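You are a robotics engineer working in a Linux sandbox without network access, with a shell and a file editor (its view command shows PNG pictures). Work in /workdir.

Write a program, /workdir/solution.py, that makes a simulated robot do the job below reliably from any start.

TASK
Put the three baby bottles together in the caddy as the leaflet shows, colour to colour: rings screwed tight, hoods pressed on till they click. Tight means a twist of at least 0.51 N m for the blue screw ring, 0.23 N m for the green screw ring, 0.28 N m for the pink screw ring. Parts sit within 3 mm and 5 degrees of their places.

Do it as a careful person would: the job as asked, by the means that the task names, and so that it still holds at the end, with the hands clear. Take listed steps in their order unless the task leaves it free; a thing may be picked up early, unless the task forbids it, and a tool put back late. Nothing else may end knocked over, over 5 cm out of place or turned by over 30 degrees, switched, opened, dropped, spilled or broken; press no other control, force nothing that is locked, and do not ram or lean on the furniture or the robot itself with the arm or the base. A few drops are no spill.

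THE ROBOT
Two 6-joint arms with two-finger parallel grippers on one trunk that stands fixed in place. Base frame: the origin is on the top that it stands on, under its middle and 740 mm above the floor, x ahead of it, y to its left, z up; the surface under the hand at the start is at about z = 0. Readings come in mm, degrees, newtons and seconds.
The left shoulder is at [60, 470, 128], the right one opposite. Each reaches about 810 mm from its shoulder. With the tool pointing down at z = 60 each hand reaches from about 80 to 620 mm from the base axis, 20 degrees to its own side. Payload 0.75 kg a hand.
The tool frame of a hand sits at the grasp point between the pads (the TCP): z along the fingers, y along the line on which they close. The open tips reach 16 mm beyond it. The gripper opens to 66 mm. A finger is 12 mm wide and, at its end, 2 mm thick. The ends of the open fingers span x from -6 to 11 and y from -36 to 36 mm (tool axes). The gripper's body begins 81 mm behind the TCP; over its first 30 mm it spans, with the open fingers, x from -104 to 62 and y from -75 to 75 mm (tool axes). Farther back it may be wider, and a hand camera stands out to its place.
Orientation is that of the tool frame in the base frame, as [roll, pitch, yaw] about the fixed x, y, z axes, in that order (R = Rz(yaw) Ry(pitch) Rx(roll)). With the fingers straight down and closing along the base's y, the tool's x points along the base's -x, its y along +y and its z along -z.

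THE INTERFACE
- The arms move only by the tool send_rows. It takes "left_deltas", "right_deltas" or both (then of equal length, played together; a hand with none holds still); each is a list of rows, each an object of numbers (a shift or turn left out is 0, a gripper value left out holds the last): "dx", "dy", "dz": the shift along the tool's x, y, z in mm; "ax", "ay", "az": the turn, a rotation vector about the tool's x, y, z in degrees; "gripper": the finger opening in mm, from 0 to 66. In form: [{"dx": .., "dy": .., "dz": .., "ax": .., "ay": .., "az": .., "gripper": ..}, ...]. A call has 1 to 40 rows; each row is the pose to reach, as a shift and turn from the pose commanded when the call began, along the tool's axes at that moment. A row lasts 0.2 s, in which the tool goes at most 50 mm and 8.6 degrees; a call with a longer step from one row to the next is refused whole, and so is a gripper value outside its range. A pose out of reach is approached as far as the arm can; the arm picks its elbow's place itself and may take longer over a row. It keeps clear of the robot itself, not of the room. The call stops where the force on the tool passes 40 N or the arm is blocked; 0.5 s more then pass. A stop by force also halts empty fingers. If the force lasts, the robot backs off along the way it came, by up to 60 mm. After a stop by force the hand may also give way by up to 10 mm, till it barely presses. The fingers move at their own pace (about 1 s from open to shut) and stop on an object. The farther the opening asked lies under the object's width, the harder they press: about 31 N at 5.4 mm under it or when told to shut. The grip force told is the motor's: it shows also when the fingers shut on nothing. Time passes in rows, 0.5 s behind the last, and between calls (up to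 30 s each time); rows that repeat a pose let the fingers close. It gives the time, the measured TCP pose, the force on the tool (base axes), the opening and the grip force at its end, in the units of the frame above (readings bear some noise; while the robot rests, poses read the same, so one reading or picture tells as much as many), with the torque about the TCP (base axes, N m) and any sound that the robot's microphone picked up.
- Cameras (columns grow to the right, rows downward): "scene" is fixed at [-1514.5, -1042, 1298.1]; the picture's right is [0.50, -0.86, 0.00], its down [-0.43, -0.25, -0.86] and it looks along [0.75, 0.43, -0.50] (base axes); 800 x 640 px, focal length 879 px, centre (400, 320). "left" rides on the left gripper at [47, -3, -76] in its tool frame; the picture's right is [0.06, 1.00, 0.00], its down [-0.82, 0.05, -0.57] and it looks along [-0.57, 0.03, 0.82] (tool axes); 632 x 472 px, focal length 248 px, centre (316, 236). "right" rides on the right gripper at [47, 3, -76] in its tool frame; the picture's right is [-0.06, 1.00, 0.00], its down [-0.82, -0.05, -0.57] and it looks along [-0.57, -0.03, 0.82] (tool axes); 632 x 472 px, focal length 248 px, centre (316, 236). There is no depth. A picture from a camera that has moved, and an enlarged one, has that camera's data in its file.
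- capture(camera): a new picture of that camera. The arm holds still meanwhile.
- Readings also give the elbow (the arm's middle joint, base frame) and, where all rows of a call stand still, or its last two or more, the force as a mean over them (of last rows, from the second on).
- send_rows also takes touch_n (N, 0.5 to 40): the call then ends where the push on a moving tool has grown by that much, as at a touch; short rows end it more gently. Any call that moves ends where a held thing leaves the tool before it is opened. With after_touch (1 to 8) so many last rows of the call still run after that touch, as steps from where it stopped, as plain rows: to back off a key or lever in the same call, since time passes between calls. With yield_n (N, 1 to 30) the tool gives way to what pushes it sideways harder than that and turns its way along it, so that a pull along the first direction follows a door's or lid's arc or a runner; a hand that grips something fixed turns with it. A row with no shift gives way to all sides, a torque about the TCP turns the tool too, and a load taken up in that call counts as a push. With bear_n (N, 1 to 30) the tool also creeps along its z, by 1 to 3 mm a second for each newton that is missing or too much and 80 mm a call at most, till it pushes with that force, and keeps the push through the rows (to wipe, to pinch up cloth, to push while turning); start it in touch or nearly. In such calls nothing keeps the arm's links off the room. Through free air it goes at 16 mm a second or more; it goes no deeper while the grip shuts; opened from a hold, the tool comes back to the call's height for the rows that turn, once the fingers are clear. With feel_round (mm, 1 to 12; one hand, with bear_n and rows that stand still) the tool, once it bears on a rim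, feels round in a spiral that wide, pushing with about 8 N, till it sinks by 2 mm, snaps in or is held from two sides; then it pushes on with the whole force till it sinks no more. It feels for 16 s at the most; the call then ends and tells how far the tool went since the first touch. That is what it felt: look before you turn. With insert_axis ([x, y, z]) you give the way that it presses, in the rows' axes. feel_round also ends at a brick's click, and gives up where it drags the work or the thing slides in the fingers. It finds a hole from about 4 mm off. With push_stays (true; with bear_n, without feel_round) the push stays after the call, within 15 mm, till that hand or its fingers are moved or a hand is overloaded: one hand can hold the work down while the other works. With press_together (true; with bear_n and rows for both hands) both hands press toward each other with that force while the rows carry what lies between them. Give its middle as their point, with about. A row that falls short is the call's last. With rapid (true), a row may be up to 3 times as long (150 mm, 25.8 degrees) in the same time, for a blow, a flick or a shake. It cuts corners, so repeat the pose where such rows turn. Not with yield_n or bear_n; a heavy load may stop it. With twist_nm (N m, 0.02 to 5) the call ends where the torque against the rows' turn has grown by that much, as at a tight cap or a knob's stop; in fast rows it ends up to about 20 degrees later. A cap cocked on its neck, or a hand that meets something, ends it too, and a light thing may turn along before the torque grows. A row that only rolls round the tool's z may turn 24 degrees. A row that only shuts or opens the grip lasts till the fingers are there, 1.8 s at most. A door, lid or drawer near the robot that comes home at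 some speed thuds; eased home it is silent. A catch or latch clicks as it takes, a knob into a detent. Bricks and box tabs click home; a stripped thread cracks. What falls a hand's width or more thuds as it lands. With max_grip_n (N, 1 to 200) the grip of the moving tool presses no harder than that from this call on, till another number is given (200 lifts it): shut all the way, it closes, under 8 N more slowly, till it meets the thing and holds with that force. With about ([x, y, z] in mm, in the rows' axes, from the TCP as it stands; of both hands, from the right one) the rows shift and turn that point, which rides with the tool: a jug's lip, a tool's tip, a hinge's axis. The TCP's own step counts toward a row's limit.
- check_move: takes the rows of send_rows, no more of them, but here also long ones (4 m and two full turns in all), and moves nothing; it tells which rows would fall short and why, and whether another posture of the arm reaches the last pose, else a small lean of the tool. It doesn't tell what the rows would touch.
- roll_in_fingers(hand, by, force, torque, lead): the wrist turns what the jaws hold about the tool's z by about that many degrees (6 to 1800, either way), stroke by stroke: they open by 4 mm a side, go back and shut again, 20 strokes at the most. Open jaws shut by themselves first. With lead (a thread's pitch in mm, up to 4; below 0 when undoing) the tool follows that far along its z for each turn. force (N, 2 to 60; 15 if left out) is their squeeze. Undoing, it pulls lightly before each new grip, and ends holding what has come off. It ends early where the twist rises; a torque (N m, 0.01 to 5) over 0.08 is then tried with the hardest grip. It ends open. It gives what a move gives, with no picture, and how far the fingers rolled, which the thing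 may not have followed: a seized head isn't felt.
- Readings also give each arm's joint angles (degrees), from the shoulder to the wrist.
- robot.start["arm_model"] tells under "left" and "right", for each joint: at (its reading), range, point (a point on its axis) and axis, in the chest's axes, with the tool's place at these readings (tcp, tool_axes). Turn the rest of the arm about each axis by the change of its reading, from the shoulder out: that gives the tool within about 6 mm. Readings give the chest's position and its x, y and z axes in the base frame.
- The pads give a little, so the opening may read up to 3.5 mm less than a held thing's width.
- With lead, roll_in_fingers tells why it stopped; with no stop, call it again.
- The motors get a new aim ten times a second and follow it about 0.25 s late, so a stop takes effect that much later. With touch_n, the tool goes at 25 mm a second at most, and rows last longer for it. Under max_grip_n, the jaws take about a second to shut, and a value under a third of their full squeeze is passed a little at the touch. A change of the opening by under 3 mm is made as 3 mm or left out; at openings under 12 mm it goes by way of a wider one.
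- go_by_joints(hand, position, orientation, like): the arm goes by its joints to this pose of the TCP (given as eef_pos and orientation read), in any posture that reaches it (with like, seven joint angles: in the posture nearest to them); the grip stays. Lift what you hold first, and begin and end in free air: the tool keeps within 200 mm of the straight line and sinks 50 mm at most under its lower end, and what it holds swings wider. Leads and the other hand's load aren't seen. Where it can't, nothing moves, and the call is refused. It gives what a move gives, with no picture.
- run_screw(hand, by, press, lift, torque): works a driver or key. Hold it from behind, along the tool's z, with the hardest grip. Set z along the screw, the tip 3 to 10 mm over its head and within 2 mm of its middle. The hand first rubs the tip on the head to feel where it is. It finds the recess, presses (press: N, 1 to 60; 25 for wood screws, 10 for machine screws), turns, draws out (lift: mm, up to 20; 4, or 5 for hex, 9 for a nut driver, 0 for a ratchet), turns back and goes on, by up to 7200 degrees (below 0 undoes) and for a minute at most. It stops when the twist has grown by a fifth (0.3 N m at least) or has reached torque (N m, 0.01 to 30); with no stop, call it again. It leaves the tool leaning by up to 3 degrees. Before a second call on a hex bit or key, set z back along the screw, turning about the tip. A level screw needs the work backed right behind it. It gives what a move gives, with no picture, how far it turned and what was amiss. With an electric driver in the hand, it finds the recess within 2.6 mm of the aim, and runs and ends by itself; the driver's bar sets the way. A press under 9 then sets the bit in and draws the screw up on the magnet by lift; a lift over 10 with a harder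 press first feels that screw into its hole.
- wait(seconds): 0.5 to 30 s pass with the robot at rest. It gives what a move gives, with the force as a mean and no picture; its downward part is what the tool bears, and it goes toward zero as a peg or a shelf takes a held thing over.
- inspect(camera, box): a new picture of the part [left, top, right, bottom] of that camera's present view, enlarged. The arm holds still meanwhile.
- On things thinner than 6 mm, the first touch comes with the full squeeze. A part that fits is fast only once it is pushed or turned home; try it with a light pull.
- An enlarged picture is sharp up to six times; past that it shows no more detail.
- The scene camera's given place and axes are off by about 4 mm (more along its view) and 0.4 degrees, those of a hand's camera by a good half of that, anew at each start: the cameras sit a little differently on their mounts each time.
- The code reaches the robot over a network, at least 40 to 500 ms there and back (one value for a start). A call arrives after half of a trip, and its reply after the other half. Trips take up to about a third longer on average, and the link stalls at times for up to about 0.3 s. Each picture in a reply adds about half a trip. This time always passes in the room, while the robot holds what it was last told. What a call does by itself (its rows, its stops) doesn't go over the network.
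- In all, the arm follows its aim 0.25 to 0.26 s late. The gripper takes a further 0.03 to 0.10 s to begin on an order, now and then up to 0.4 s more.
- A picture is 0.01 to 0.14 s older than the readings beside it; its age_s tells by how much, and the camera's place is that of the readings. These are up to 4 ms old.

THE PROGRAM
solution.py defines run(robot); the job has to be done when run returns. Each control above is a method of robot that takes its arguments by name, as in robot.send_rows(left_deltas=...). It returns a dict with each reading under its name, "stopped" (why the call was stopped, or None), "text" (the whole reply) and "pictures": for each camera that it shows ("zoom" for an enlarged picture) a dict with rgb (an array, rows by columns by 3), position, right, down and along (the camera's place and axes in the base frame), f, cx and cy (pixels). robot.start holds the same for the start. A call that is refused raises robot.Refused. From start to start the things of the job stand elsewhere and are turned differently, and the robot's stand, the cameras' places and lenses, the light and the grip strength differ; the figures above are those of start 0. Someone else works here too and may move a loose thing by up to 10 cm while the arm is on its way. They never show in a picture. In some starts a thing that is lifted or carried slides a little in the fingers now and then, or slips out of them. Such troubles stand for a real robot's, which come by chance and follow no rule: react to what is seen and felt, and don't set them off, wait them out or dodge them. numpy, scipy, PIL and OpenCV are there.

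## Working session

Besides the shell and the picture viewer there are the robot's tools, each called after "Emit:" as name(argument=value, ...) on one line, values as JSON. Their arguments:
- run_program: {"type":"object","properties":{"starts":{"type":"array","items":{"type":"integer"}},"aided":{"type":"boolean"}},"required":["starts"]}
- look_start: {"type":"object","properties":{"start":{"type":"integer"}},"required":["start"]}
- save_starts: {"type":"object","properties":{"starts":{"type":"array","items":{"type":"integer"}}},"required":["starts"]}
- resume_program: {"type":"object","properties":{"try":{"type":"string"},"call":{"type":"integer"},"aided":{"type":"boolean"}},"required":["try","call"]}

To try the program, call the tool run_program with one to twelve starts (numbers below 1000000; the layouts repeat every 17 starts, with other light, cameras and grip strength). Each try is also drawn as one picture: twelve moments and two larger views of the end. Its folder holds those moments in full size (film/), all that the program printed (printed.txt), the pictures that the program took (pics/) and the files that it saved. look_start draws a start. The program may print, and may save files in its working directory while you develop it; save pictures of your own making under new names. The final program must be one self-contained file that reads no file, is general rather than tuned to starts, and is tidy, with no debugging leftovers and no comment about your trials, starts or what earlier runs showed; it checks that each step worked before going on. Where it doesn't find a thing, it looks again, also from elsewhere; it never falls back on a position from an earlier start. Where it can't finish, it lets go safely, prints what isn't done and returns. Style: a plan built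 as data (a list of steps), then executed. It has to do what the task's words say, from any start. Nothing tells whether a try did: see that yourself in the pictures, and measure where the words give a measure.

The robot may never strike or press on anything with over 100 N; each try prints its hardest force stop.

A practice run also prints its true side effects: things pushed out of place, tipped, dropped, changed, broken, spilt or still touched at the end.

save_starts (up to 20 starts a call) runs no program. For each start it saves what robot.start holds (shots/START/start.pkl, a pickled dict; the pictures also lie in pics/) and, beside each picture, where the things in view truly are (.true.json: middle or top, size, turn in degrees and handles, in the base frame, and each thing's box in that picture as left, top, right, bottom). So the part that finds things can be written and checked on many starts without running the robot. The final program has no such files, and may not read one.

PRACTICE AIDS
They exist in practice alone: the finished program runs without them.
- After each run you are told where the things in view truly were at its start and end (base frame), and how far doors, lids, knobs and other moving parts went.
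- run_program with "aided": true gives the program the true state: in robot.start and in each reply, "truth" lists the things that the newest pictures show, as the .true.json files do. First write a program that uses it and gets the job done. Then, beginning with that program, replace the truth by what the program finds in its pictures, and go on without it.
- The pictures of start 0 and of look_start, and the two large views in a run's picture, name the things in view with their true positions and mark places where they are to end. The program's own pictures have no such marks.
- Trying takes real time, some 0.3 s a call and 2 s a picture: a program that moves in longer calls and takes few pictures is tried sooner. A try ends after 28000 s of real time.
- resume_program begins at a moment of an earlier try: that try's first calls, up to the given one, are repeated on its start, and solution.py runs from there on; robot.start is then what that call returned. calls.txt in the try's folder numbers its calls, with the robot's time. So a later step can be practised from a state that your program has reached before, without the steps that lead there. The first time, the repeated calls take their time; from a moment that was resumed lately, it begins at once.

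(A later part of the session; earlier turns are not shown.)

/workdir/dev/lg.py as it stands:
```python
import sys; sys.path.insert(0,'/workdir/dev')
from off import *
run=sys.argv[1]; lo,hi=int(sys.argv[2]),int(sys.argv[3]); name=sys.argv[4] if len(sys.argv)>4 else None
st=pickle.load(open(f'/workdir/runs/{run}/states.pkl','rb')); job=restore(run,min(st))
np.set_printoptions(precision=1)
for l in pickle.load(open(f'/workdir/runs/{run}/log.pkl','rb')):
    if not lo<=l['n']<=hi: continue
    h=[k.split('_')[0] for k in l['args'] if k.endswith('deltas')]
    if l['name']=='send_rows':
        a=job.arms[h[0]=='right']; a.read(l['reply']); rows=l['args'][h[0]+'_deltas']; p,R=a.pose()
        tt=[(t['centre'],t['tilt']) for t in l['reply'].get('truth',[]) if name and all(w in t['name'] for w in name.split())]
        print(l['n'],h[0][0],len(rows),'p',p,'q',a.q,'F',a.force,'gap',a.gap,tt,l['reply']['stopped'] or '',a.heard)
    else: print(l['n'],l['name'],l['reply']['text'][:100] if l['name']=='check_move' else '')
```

```bash
cd /workdir; grep -v "fit hood locate" runs/041_start14/printed.txt | cut -c1-170 | head -150
```

```text
== 12 put hood blue n=463 real 0
  [474] picked blue hood right lean 20 gap 42.9 | [229.0, -278.0, 61.0] yaw -167.0 tilt 1
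  [478] fit hood see_load sup 0.96 seen 0.73 d [ 0.3 -2.  -0. ] -> [307.2  54.8 227. ] tilt 1.3 | [304.0, 55.0, 228.0] yaw 114.0 tilt 1
  [478] fit hood see_load sup 0.94 seen 0.73 d [ 0.3 -2.4  0.3] -> [307.2  54.4 227.3] tilt 1.2 | [304.0, 55.0, 228.0] yaw 114.0 tilt 1
  [478] fit ring locate sup 0.70 seen 0.71 d [-2.8 -1.4 -0. ] -> [337.3  54.9 113. ] tilt 0.1 | [334.0, 57.0, 113.0] yaw -141.0 tilt 0
  [483] down 3 at [338.2  56.3 151.3] F [15.  24.5  5.7]
  [484] down 3 at [339.9  56.  143.5] F [13.3 23.   5.4]
  [485] down 3 at [337.2  56.8 135.6] F [14.9 23.5  5.3]
  [486] down 3 at [339.3  55.5 125.2] F [ 0.5  1.9 -1. ]
  [487] down 3 at [338.   55.5 116.3] F [4.  6.  5.2]
  [488] down 3 at [338.2  56.6 110.3] F [3.2 3.9 6.6]
  [489] down 2 at [339.   57.5 110.6] F [4.5 7.4 2.3]
  [490] press -8.0 F [ 0.7 -0.1 -1.7] z 132.6 
  [491] press -12.0 F [11.4 19.5  9.6] z 132.1 
  [492] press -16.0 F [-4.8 -9.   1.5] z 132.6 
  [493] press -20.0 F [ -6.4 -10.5   2.2] z 132.5 
  [494] press -24.0 F [ -7.  -10.5   6. ] z 132.4 
  [495] press -28.0 F [ 3.6  4.8 16.3] z 132.0 
  [496] press -32.0 F [-5.1 -9.1 12.2] z 131.9 
  [497] HEARD snap STOP None
  [497] press -36.0 F [ 7.4 11.1 23.9] z 130.5 snap
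  [498] relax miss [337.1  52.3 108. ] F [ 1.6  3.  -0.9]
  [500] placed blue hood at [337.5  54.8 134.1] | [335.0, 56.0, 135.0] yaw 110.0 tilt 0
  [503] fit hood check_top sup 0.69 seen 1.00 d [-0.3 -0.3 -1.1] -> [337.4  53.7 133. ] tilt 2.3 | [335.0, 56.0, 135.0] yaw 110.0 tilt 0
== 13 put hood green n=503 real 142
  [515] picked green hood right lean 10 gap 43.2 | [364.0, -540.0, 61.0] yaw -124.0 tilt 0
  [519] fit hood see_load sup 0.95 seen 0.70 d [ 0.   0.6 -1.3] -> [328.1  -8.6 225.6] tilt 0.2 | [325.0, -7.0, 227.0] yaw -54.0 tilt 0
  [519] fit hood see_load sup 0.95 seen 0.71 d [ 0.1  1.6 -1.9] -> [328.2  -7.7 225. ] tilt 2.1 | [325.0, -7.0, 227.0] yaw -54.0 tilt 0
  [519] fit ring locate sup 0.55 seen 0.97 d [ 0.1  0.6 -0.3] -> [331.3 -29.3 112.7] tilt 0.2 | [329.0, -27.0, 113.0] yaw 171.0 tilt 0
  [522] down 3 at [330.9 -28.3 151.8] F [13.8 17.2  5. ]
  [523] down 3 at [331.7 -29.  143.8] F [-4.9 -7.1 -4.3]
  [524] down 3 at [332.5 -27.8 136.4] F [2.8 3.7 5.6]
  [525] down 3 at [332.  -28.1 127.9] F [3.6 4.5 6.6]
  [526] down 3 at [331.9 -27.  124.1] F [4.4 6.2 5.9]
  [527] down 3 at [331.6 -26.7 116.8] F [3.5 7.1 9. ]
  [528] down 3 at [332.4 -25.8 112.8] F [ 4.2  8.6 14.2]
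  [529] down 2 at [332.4 -25.6 112.7] F [-0.7 -0.2 10.2]
  [530] down 14 at [332.  -27.4 113.1] F [11.9 16.7  7.4]
  [531] down 2 at [332.2 -24.7 112.7] F [ 7.5 12.7 16.3]
  [532] down 14 at [332.3 -27.6 113.3] F [12.2 18.   7.4]
  [533] down 2 at [332.5 -26.8 113.1] F [ 9.6 15.5  6.1]
  [534] down 14 at [332.7 -28.  113.4] F [11.6 15.4  7.5]
  [535] down 2 at [332.2 -24.9 112.6] F [ 8.4 11.8 17.5]
  [539] fit hood see_load sup 0.32 seen 0.80 d [ 0.1 -0.   1. ] -> [329.3  -6.3 228.4] tilt 0.4 | [326.0, 0.0, 228.0] yaw -48.0 tilt 18
  [539] fit hood see_load sup 0.33 seen 0.79 d [0.2 0.3 1.5] -> [329.4  -6.  228.9] tilt 3.2 | [326.0, 0.0, 228.0] yaw -48.0 tilt 18
TROUBLE 539 the green hood is not seen in the fingers
  [543] fit hood see_load sup 0.36 seen 0.80 d [-0.2  0.8  0.8] -> [180.2   5.5  44.1] tilt 0.7 | [176.0, 9.0, 44.0] yaw -18.0 tilt 18
  [543] fit hood see_load sup 0.39 seen 0.80 d [-0.8  1.9  0.6] -> [179.7   6.5  43.9] tilt 2.7 | [176.0, 9.0, 44.0] yaw -18.0 tilt 18
  [545] down 3 at [179.9  -0.5  12. ] F [1.4 2.6 4.7]
  [546] down 3 at [179.7  -0.1   5.9] F [-0.4  1.9  6.6]
  [547] down 3 at [181.5  -0.9   2. ] F [1.3 0.  6.7]
  [549] placed green hood at [180.    0.   25.1] | [178.0, 1.0, 26.0] yaw -18.0 tilt 0
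  [552] notice green hood True [179.8  -0.7  25.1] axis [0. 0. 1.] | [178.0, 1.0, 26.0] yaw -18.0 tilt 0
  [566] picked green hood right lean 10 gap 42.9 | [176.0, 1.0, 58.0] yaw -19.0 tilt 0
  [569] fit hood see_load sup 0.89 seen 0.71 d [ 0.7 -1.7 -0.4] -> [325.7 -11.4 226.2] tilt 1.2 | [324.0, -11.0, 228.0] yaw -49.0 tilt 0
  [569] fit hood see_load sup 0.90 seen 0.71 d [ 0.8 -2.  -0.3] -> [325.8 -11.7 226.4] tilt 1.0 | [324.0, -11.0, 228.0] yaw -49.0 tilt 0
  [569] fit ring locate sup 0.62 seen 0.91 d [-0.8  0.  -0.2] -> [330.4 -29.1 112.8] tilt 0.1 | [328.0, -28.0, 113.0] yaw 173.0 tilt 0
  [572] down 3 at [329.6 -28.6 151.8] F [13.1 16.5  5.1]
  [573] down 3 at [329.4 -28.4 139.6] F [ 0.7 -0.1  2.2]
  [574] down 3 at [328.9 -29.6 129.4] F [11.9 19.4  5. ]
  [575] down 3 at [328.9 -29.3 120.3] F [2.2 3.7 6.5]
  [576] down 3 at [331.5 -27.2 117.3] F [ 9.1 12.2 17.6]
  [577] down 14 at [329.2 -28.9 117.8] F [11.8 15.7  7.6]
  [578] down 3 at [330.3 -28.9 110.3] F [2.6 3.  6.4]
  [579] down 2 at [330.2 -27.  108.3] F [5.1 4.2 9.9]
  [580] press -8.0 F [-4.3 -5.9 -3.8] z 133.8 
  [581] press -12.0 F [-4.6 -6.6 -3.4] z 134.2 
  [582] press -16.0 F [-6.7 -8.6 -0.6] z 134.2 
  [583] press -20.0 F [-4.5 -5.   2.9] z 134.0 
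  [584] press -24.0 F [ 8.8 12.2 13.4] z 133.2 
  [585] press -28.0 F [ 4.1  4.7 12.7] z 133.0 
  [586] press -32.0 F [ 4.4  6.  14.6] z 131.7 
  [587] HEARD snap STOP None
  [587] press -36.0 F [ 6.2  7.2 17.6] z 130.8 snap
  [588] relax miss [330.6 -31.4 106.9] F [-3.  -3.7 -5.2]
  [590] placed green hood at [330.4 -28.9 134.1] | [329.0, -28.0, 135.0] yaw -53.0 tilt 0
  [593] fit hood check_top sup 0.78 seen 1.00 d [-0.6 -0.1 -2.5] -> [330.5 -30.3 131.6] tilt 1.9 | [329.0, -28.0, 135.0] yaw -53.0 tilt 0
== 14 put hood pink n=593 real 520
  [604] picked pink hood right lean 10 gap 42.2 | [343.0, -368.0, 62.0] yaw 47.0 tilt 1
  [607] fit hood see_load sup 0.91 seen 0.70 d [ 0.2 -0.4 -1.1] -> [324.6 -93.1 225.1] tilt 0.5 | [322.0, -91.0, 226.0] yaw 77.0 tilt 0
  [607] fit hood see_load sup 0.91 seen 0.71 d [ 0.2 -0.3 -1.3] -> [324.6 -93.1 224.9] tilt 0.6 | [322.0, -91.0, 226.0] yaw 77.0 tilt 0
  [607] fit ring locate sup 0.66 seen 0.95 d [ 0.7  1.3 -0.3] -> [ 325.2 -113.   112.7] tilt 0.2 | [324.0, -112.0, 113.0] yaw -72.0 tilt 0
  [610] down 3 at [ 326.3 -112.9  151.6] F [1.4 2.1 5.8]
  [611] down 3 at [ 325.1 -110.8  140.1] F [-2.6 -3.8 -0.2]
  [612] down 3 at [ 326.  -111.7  132.6] F [5.3 7.3 5.4]
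  [613] down 3 at [ 325.8 -111.6  122.2] F [1.9 2.5 5.8]
  [614] down 3 at [ 327.5 -110.1  117.6] F [ 7.2  7.  17. ]
  [615] down 3 at [ 327.8 -109.6  116.9] F [ 2.8  1.3 16.2]
  [616] down 14 at [ 324.3 -113.4  111.3] F [10.7 12.   3.8]
  [617] down 2 at [ 325.9 -110.4  110.5] F [ 9.7 11.7  5.9]
  [618] press -8.0 F [ 0.1  0.  -0.4] z 133.1 
  [619] press -12.0 F [-2.3 -2.6  0.6] z 133.2 
  [620] press -16.0 F [-2.5 -3.7  2.8] z 133.3 
  [621] press -20.0 F [-2.6 -3.8  4.6] z 133.2 
  [622] press -24.0 F [-2.1 -1.6  7.6] z 133.2 
  [623] press -28.0 F [ 1.1  0.1 11.2] z 132.7 
  [624] press -32.0 F [ 3.2  1.6 15.1] z 131.0 
  [625] press -36.0 F [ 2.3 -0.1 18.4] z 130.8 
  [626] relax miss [ 325.5 -115.   109.1] F [-0.6 -2.  -0.8]
  [630] fit hood see_load sup 0.40 seen 0.79 d [ 0.4 -0.4  1.2] -> [323.8 -91.5 227.6] tilt 0.9 | [321.0, -89.0, 228.0] yaw 76.0 tilt 2
  [630] fit hood see_load sup 0.48 seen 0.80 d [0.3 1.6 1.1] -> [323.7 -89.6 227.6] tilt 9.8 | [321.0, -89.0, 228.0] yaw 76.0 tilt 2
TROUBLE 630 the pink hood is not seen in the fingers
  [634] fit hood see_load sup 0.33 seen 0.79 d [ 0.2 -0.3  1. ] -> [178.8 -87.8  46.6] tilt 0.6 | [177.0, -87.0, 47.0] yaw 96.0 tilt 2
  [634] fit hood see_load sup 0.49 seen 0.79 d [-0.8  1.8  1.3] -> [177.8 -85.7  46.8] tilt 12.5 | [177.0, -87.0, 47.0] yaw 96.0 tilt 2
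  [636] down 3 at [178.9 -90.   10.7] F [1.1 0.6 4.7]
  [637] down 3 at [179.5 -90.3   4.1] F [-0.5 -0.6 10.7]
  [638] down 2 at [179.4 -88.4   1.2] F [-0.5  0.8 12.3]
  [640] placed pink hood at [180.  -90.   25.1] | [176.0, -85.0, 26.0] yaw 95.0 tilt 0
  [643] notice pink hood True [177.5 -87.4  25.1] axis [0. 0. 1.] | [176.0, -85.0, 26.0] yaw 95.0 tilt 0
  [654] picked pink hood right lean 10 gap 43.2 | [175.0, -86.0, 61.0] yaw 96.0 tilt 0
  [657] fit hood see_load sup 0.88 seen 0.70 d [ 0.5 -1.5 -0.7] -> [322.7 -92.8 227.8] tilt 1.5 | [321.0, -92.0, 229.0] yaw 76.0 tilt 0
  [657] fit hood see_load sup 0.88 seen 0.70 d [ 0.3 -1.2 -0.7] -> [322.6 -92.4 227.8] tilt 3.1 | [321.0, -92.0, 229.0] yaw 76.0 tilt 0
  [657] fit ring locate sup 0.60 seen 0.94 d [-0.8 -0.  -0.1] -> [ 324.5 -112.9  112.9] tilt 0.2 | [323.0, -112.0, 113.0] yaw -74.0 tilt 0
  [660] down 3 at [ 324.3 -112.2  151.1] F [2.6 2.2 5.5]
  [661] down 3 at [ 323.4 -112.3  140.7] F [2.3 3.  5.4]
  [662] down 3 at [ 325.4 -112.1  131.9] F [2.  2.1 6.1]
  [663] down 3 at [ 324.3 -112.9  122.1] F [2.2 3.1 5. ]
  [664] down 3 at [ 325.3 -111.8  117.8] F [ 3.9  2.8 11.3]
  [665] down 3 at [ 325.2 -113.3  109.5] F [-1.3 -1.9  5.5]
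  [666] down 1 at [ 324.9 -112.   109. ] F [ 4.8  4.2 11.6]
  [667] press -8.0 F [-5.  -6.9 -5.3] z 132.5 
  [668] press -12.0 F [-0.5 -1.   0.4] z 132.7 
  [669] press -16.0 F [-2.7 -3.4  0.4] z 132.6 
  [670] press -20.0 F [3.4 2.5 7.6] z 131.9 
  [671] press -24.0 F [0.5 0.4 7.2] z 130.8 
  [672] press -28.0 F [ 5.5  6.  14.8] z 130.5 
  [673] press -32.0 F [ 4.4  3.2 16.4] z 130.0 
  [674] press -36.0 F [-1.7 -2.2 14.8] z 129.8 
  [675] relax miss [ 323.9 -115.5  108.5] F [7.2 8.9 4.5]
  [679] fit hood see_load sup 0.32 seen 0.78 d [ 0.5 -0.2  0.8] -> [319.7 -91.1 227.6] tilt 0.4 | [317.0, -90.0, 229.0] yaw 77.0 tilt 1
  [679] fit hood see_load sup 0.40 seen 0.76 d [ 0.9 -2.7  2.1] -> [320.2 -93.6 228.9] tilt 1.7 | [317.0, -90.0, 229.0] yaw 77.0 tilt 1
TROUBLE 679 the pink hood is not seen in the fingers
  [683] fit hood see_load sup 0.43 seen 0.79 d [1.2 0.1 0.7] -> [178.5 -89.4  44.7] tilt 1.1 | [176.0, -90.0, 46.0] yaw 97.0 tilt 0
  [683] fit hood see_load sup 0.52 seen 0.79 d [-0.9  1.3  0.9] -> [176.3 -88.2  44.9] tilt 10.5 | [176.0, -90.0, 46.0] yaw 97.0 tilt 0
  [685] down 3 at [180.6 -89.6   9.2] F [2.7 3.5 4.6]
  [686] down 3 at [181.2 -89.3   0.6] F [1.7 3.2 5.1]
  [687] down 1 at [180.8 -89.3  -1. ] F [-0.1 -1.2 12.2]
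  [689] placed pink hood at [180.  -90.   25.1] | [178.0, -88.0, 26.0] yaw 97.0 tilt 0
  [692] notice pink hood True [179.6 -89.7  25.1] axis [0. 0. 1.] | [178.0, -88.0, 26.0] yaw 97.0 tilt 0
  [703] picked pink hood right lean 10 gap 43.2 | [177.0, -88.0, 61.0] yaw 98.0 tilt 1
  [706] fit hood see_load sup 0.88 seen 0.71 d [ 0.5 -1.3  0.5] -> [321.4 -93.4 228.6] tilt 1.3 | [319.0, -93.0, 230.0] yaw 78.0 tilt 0
  [706] fit hood see_load sup 0.90 seen 0.72 d [ 0.4 -1.2  0.6] -> [321.3 -93.2 228.7] tilt 2.7 | [319.0, -93.0, 230.0] yaw 78.0 tilt 0
  [706] fit ring locate sup 0.68 seen 0.92 d [ 0.4  0.6 -0.1] -> [ 325.1 -112.3  112.9] tilt 0.2 | [323.0, -111.0, 113.0] yaw -74.0 tilt 0
  [709] down 3 at [ 325.4 -111.1  152.6] F [1.  3.5 5.8]
  [710] down 3 at [ 325.7 -111.8  142.5] F [2.2 2.2 5.5]
  [711] down 3 at [ 325.2 -112.3  132.6] F [2.3 1.9 5.4]
  [712] down 3 at [ 325.3 -112.3  123.7] F [2.7 2.3 5.7]
  [713] down 3 at [ 324.3 -112.2  115.4] F [1.9 2.9 5. ]
  [714] down 3 at [ 326.  -112.7  108.6] F [ 1.  -0.8  8. ]
  [715] press -8.0 F [-1.2 -2.8 -2.7] z 131.7 
```

```bash
cd /workdir; python3 dev/lg.py 041_start14 612 631 "pink hood" | cut -c1-170;  python3 dev/lg.py 041_start14 526 539 "green hood" | cut -c1-170
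```

```text
612 r 4 p [ 325.7 -110.4  155.4] q [ 50.5  12.9  87.5   8.4  72.3 -41.7] F [5.3 7.3 5.4] gap 48.6 [([323.0, -108.0, 159.0], 0)]  
613 r 4 p [ 325.5 -110.4  145. ] q [ 50.4  13.2  89.2   8.6  70.1 -42.2] F [1.9 2.5 5.8] gap 48.6 [([323.0, -109.0, 149.0], 0)]  
614 r 4 p [ 327.  -109.2  140.4] q [ 50.4  13.1  90.2   8.7  68.3 -42.5] F [ 7.2  7.  17. ] gap 48.6 [([324.0, -106.0, 145.0], 5)]  
615 r 4 p [ 327.2 -108.8  139.7] q [ 50.4  13.   90.6   8.7  67.6 -42.4] F [ 2.8  1.3 16.2] gap 48.6 [([324.0, -105.0, 144.0], 7)]  
616 r 15 p [ 324.3 -111.8  134.1] q [ 50.5  13.9  90.1   8.5  69.4 -42.1] F [10.7 12.   3.8] gap 48.6 [([321.0, -108.0, 139.0], 9)]  
617 r 3 p [ 325.5 -109.4  133.3] q [ 50.5  13.4  91.1   8.7  67.2 -42.3] F [ 9.7 11.7  5.9] gap 48.6 [([323.0, -106.0, 138.0], 7)]  
618 r 3 p [ 324.6 -111.4  133.1] q [ 50.5  13.3  91.2   8.5  67.7 -42.2] F [ 0.1  0.  -0.4] gap 48.6 [([322.0, -107.0, 138.0], 8)]  
619 r 3 p [ 325.  -112.3  133.2] q [ 50.4  13.4  91.2   8.6  68.  -42.2] F [-2.3 -2.6  0.6] gap 48.6 [([322.0, -109.0, 138.0], 8)]  
620 r 3 p [ 324.8 -112.5  133.3] q [ 50.4  13.4  91.1   8.6  68.2 -42.2] F [-2.5 -3.7  2.8] gap 48.6 [([322.0, -109.0, 138.0], 8)]  
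621 r 3 p [ 324.9 -112.8  133.2] q [ 50.4  13.4  91.1   8.4  68.2 -42.1] F [-2.6 -3.8  4.6] gap 48.6 [([322.0, -109.0, 138.0], 8)]  
622 r 3 p [ 324.7 -113.2  133.2] q [ 50.4  13.4  91.1   8.4  68.3 -42.1] F [-2.1 -1.6  7.6] gap 48.6 [([322.0, -109.0, 138.0], 8)]  
623 r 3 p [ 324.9 -113.3  132.7] q [ 50.4  13.5  91.1   8.4  68.4 -42.2] F [ 1.1  0.1 11.2] gap 48.6 [([322.0, -110.0, 137.0], 7)]  
624 r 3 p [ 325.  -113.5  131. ] q [ 50.3  13.7  91.1   8.5  68.3 -42.2] F [ 3.2  1.6 15.1] gap 48.6 [([322.0, -111.0, 136.0], 3)]  
625 r 3 p [ 325.  -113.7  130.8] q [ 50.4  13.6  91.2   8.3  68.2 -42. ] F [ 2.3 -0.1 18.4] gap 48.6 [([322.0, -112.0, 135.0], 2)]  
626 r 2 p [ 325.3 -113.5  131.9] q [ 50.3  13.7  90.9   8.4  68.6 -42. ] F [-0.6 -2.  -0.8] gap 48.6 [([322.0, -111.0, 137.0], 2)]  
627 r 6 p [ 325.2 -110.4  193.9] q [ 50.6  11.9  81.5   8.   79.1 -40.5] F [ 0.5 -1.6 -8.4] gap 48.6 [([322.0, -108.0, 199.0], 2)]  
628 check_move every row is in reach
629 r 3 p [324.  -91.5 223.8] q [ 52.1  14.9  71.5   8.   86.  -38.5] F [ -8.5 -13.1  -9.1] gap 48.6 [([321.0, -90.0, 228.0], 2)]  
630 capture 
631 r 1 p [324.1 -91.3 224. ] q [ 52.2  14.9  71.4   7.9  86.  -38.4] F [-9.1 -9.9 -6.1] gap 48.6 [([321.0, -89.0, 229.0], 2)]  
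526 r 4 p [331.8 -26.6 147.6] q [ 56.1  27.4  66.7   7.6  77.6 -35.6] F [4.4 6.2 5.9] gap 49.9 [([328.0, -24.0, 151.0], 0)]  
527 r 4 p [331.6 -26.5 140.3] q [ 56.   27.5  67.9   7.9  76.2 -35.8] F [3.5 7.1 9. ] gap 49.9 [([328.0, -22.0, 144.0], 8)]  
528 r 4 p [332.3 -25.7 136.3] q [ 56.   27.5  68.7   7.9  75.  -36. ] F [ 4.2  8.6 14.2] gap 49.9 [([328.0, -18.0, 139.0], 18)]  
529 r 3 p [332.3 -25.5 136.2] q [ 56.   27.6  68.7   7.8  75.  -35.8] F [-0.7 -0.2 10.2] gap 49.9 [([328.0, -18.0, 139.0], 18)]  
530 r 15 p [332.  -27.1 136.6] q [ 56.   27.7  68.3   7.6  75.8 -35.7] F [11.9 16.7  7.4] gap 49.9 [([328.0, -20.0, 140.0], 18)]  
531 r 3 p [332.  -24.7 136.2] q [ 56.1  27.5  68.9   7.9  74.6 -35.8] F [ 7.5 12.7 16.3] gap 49.6 [([328.0, -17.0, 139.0], 19)]  
532 r 15 p [332.2 -27.2 136.8] q [ 56.1  27.8  68.1   7.4  76.  -35.7] F [12.2 18.   7.4] gap 49.6 [([328.0, -20.0, 140.0], 17)]  
533 r 3 p [332.2 -26.8 136.6] q [ 55.9  27.1  69.3   7.8  74.5 -36.1] F [ 9.6 15.5  6.1] gap 49.6 [([328.0, -19.0, 140.0], 17)]  
534 r 15 p [332.6 -27.7 136.9] q [ 56.   27.6  68.5   7.5  75.7 -35.9] F [11.6 15.4  7.5] gap 49.6 [([329.0, -21.0, 140.0], 17)]  
535 r 3 p [331.9 -24.9 136.1] q [ 56.1  27.4  69.    7.9  74.4 -35.8] F [ 8.4 11.8 17.5] gap 49.6 [([328.0, -17.0, 139.0], 18)]  
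536 r 6 p [331.5 -28.2 193.1] q [ 56.   27.4  58.    7.4  86.6 -34.3] F [-11.3 -15.3  -8.2] gap 49.6 [([327.0, -21.0, 196.0], 18)]  
537 check_move every row is in reach
538 r 3 p [330.3  -8.1 225.4] q [ 57.4  34.1  40.3   7.   97.5 -31.9] F [-12.8 -21.1 -11.5] gap 49.6 [([326.0, 0.0, 228.0], 19)]  
539 capture 
```

```bash
cd /workdir; python3 dev/lg.py 041_start14 602 612 "pink hood" | cut -c1-170;  python3 dev/lg.py 041_start14 477 500 "blue hood" | cut -c1-170
```

```text
602 r 2 p [ 346.5 -370.3   21.7] q [ 14.4   0.5 133.6  12.9  39.5 -54.7] F [ 2.7 -0.1  5.7] gap 65.9 [([346.0, -369.0, 26.0], 0)]  
603 r 1 p [ 345.9 -370.1   21.2] q [ 14.5   0.5 133.6  12.8  39.5 -54.7] F [-0.6 -1.6  5.5] gap 42.2 [([344.0, -368.0, 26.0], 0)]  
604 r 5 p [ 345.2 -370.3   57.4] q [ 14.5  -4.5 130.7  11.2  47.8 -52.3] F [  0.3  -0.9 -10.8] gap 42.2 [([343.0, -368.0, 62.0], 1)]  
605 check_move every row is in reach
606 r 16 p [325.5 -93.6 222.4] q [ 52.1  14.4  72.4   7.4  85.2 -38.3] F [-10.1 -12.2  -8.2] gap 42.2 [([322.0, -92.0, 226.0], 0)]  
607 capture 
608 r 4 p [ 325.1 -111.6  195. ] q [ 50.4  11.7  81.6   8.3  79.3 -41.1] F [11.2 14.4  4.6] gap 42.2 [([322.0, -109.0, 199.0], 1)]  
609 r 2 p [ 324.7 -111.   183.9] q [ 50.5  11.8  83.6   8.2  77.  -41.6] F [ 0.4 -0.5  3.6] gap 42.2 [([322.0, -109.0, 188.0], 0)]  
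610 r 4 p [ 326.  -111.6  174.4] q [ 50.3  12.1  85.    8.2  75.4 -41.5] F [1.4 2.1 5.8] gap 42.2 [([323.0, -110.0, 178.0], 0)]  
611 r 4 p [ 324.9 -109.4  163. ] q [ 50.6  12.7  86.2   8.4  73.7 -41.6] F [-2.6 -3.8 -0.2] gap 48.6 [([322.0, -108.0, 167.0], 1)]  
612 r 4 p [ 325.7 -110.4  155.4] q [ 50.5  12.9  87.5   8.4  72.3 -41.7] F [5.3 7.3 5.4] gap 48.6 [([323.0, -108.0, 159.0], 0)]  
477 r 4 p [308.   54.1 224.1] q [ 61.4  38.5  34.4  10.6  89.9 -27.8] F [-1.6 -2.4  1.2] gap 42.9 [([304.0, 55.0, 228.0], 1)]  
478 capture 
479 r 4 p [338.   56.7 193.3] q [ 58.5  40.2  37.8  12.   83.9 -31.6] F [3.4 5.1 6.3] gap 42.9 [([334.0, 57.0, 196.0], 1)]  
480 r 2 p [335.9  59.1 181.3] q [ 59.   39.5  41.4  11.7  80.8 -31.7] F [15.8 24.8  6.8] gap 42.9 [([332.0, 60.0, 185.0], 1)]  
481 r 2 p [338.   55.7 181.5] q [ 58.5  39.4  41.4  11.9  81.4 -32. ] F [14.8 24.6  7.5] gap 42.9 [([334.0, 56.0, 185.0], 0)]  
482 r 2 p [336.6  56.3 182.2] q [ 58.6  39.4  41.3  12.1  81.5 -32.2] F [ 2.8  3.7 -2.7] gap 42.9 [([332.0, 57.0, 185.0], 1)]  
483 r 4 p [337.8  58.  174.2] q [ 58.7  39.1  43.6  11.9  79.1 -32.5] F [15.  24.5  5.7] gap 42.9 [([333.0, 59.0, 178.0], 1)]  
484 r 4 p [339.4  57.6 166.4] q [ 58.5  38.6  46.   12.1  76.9 -33. ] F [13.3 23.   5.4] gap 49.3 [([335.0, 58.0, 170.0], 1)]  
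485 r 4 p [336.8  58.4 158.6] q [ 58.8  38.1  48.3  12.2  75.  -33.2] F [14.9 23.5  5.3] gap 49.6 [([333.0, 59.0, 162.0], 1)]  
486 r 4 p [339.   57.1 148.1] q [ 58.5  38.   50.6  12.3  72.9 -33.6] F [ 0.5  1.9 -1. ] gap 49.6 [([335.0, 57.0, 151.0], 1)]  
487 r 4 p [337.7  57.2 139.2] q [ 58.6  38.   52.2  12.4  71.5 -33.8] F [4.  6.  5.2] gap 49.6 [([334.0, 57.0, 142.0], 1)]  
488 r 4 p [337.9  58.2 133.3] q [ 58.7  38.2  53.   12.5  70.4 -33.9] F [3.2 3.9 6.6] gap 49.6 [([334.0, 58.0, 137.0], 1)]  
489 r 3 p [338.6  59.  133.6] q [ 58.6  38.2  53.1  12.5  70.  -34. ] F [4.5 7.4 2.3] gap 49.6 [([335.0, 59.0, 137.0], 2)]  
490 r 3 p [337.7  56.6 132.6] q [ 58.6  38.1  53.1  12.4  70.7 -33.8] F [ 0.7 -0.1 -1.7] gap 49.6 [([334.0, 57.0, 136.0], 1)]  
491 r 3 p [337.6  56.1 132.1] q [ 58.6  38.1  53.3  12.3  70.7 -33.8] F [11.4 19.5  9.6] gap 49.6 [([334.0, 56.0, 136.0], 1)]  
492 r 3 p [337.   55.  132.6] q [ 58.6  38.1  53.1  12.3  71.2 -33.8] F [-4.8 -9.   1.5] gap 49.6 [([333.0, 55.0, 136.0], 0)]  
493 r 3 p [336.9  54.7 132.5] q [ 58.6  38.1  53.1  12.3  71.3 -33.9] F [ -6.4 -10.5   2.2] gap 49.6 [([333.0, 55.0, 136.0], 1)]  
494 r 3 p [336.7  54.6 132.4] q [ 58.7  38.1  53.1  12.2  71.4 -33.7] F [ -7.  -10.5   6. ] gap 49.6 [([333.0, 55.0, 136.0], 0)]  
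495 r 3 p [336.5  54.5 132. ] q [ 58.7  38.2  53.   12.2  71.6 -33.8] F [ 3.6  4.8 16.3] gap 49.6 [([333.0, 55.0, 136.0], 1)]  
496 r 3 p [336.3  54.2 131.9] q [ 58.7  38.2  52.9  12.2  71.7 -33.7] F [-5.1 -9.1 12.2] gap 49.6 [([332.0, 54.0, 136.0], 1)]  
497 r 3 p [336.6  54.1 130.5] q [ 58.6  38.2  53.2  12.2  71.4 -33.9] F [ 7.4 11.1 23.9] gap 49.3 [([333.0, 54.0, 135.0], 1)]  snap
498 r 3 p [336.9  54.3 130.9] q [ 58.6  38.2  53.2  12.2  71.3 -33.9] F [ 1.6  3.  -0.9] gap 49.3 [([333.0, 54.0, 135.0], 1)]  
499 r 1 p [336.5  54.8 131.2] q [ 58.7  38.2  53.2  12.3  71.3 -33.8] F [-1.8 -1.7 -2.2] gap 65.9 [([335.0, 56.0, 135.0], 0)]  
500 r 5 p [337.4  40.9 175.3] q [ 57.9  34.9  50.6  11.9  76.8 -33.1] F [-0.8 -1.7 -7.7] gap 65.9 [([335.0, 56.0, 135.0], 0)]  
```

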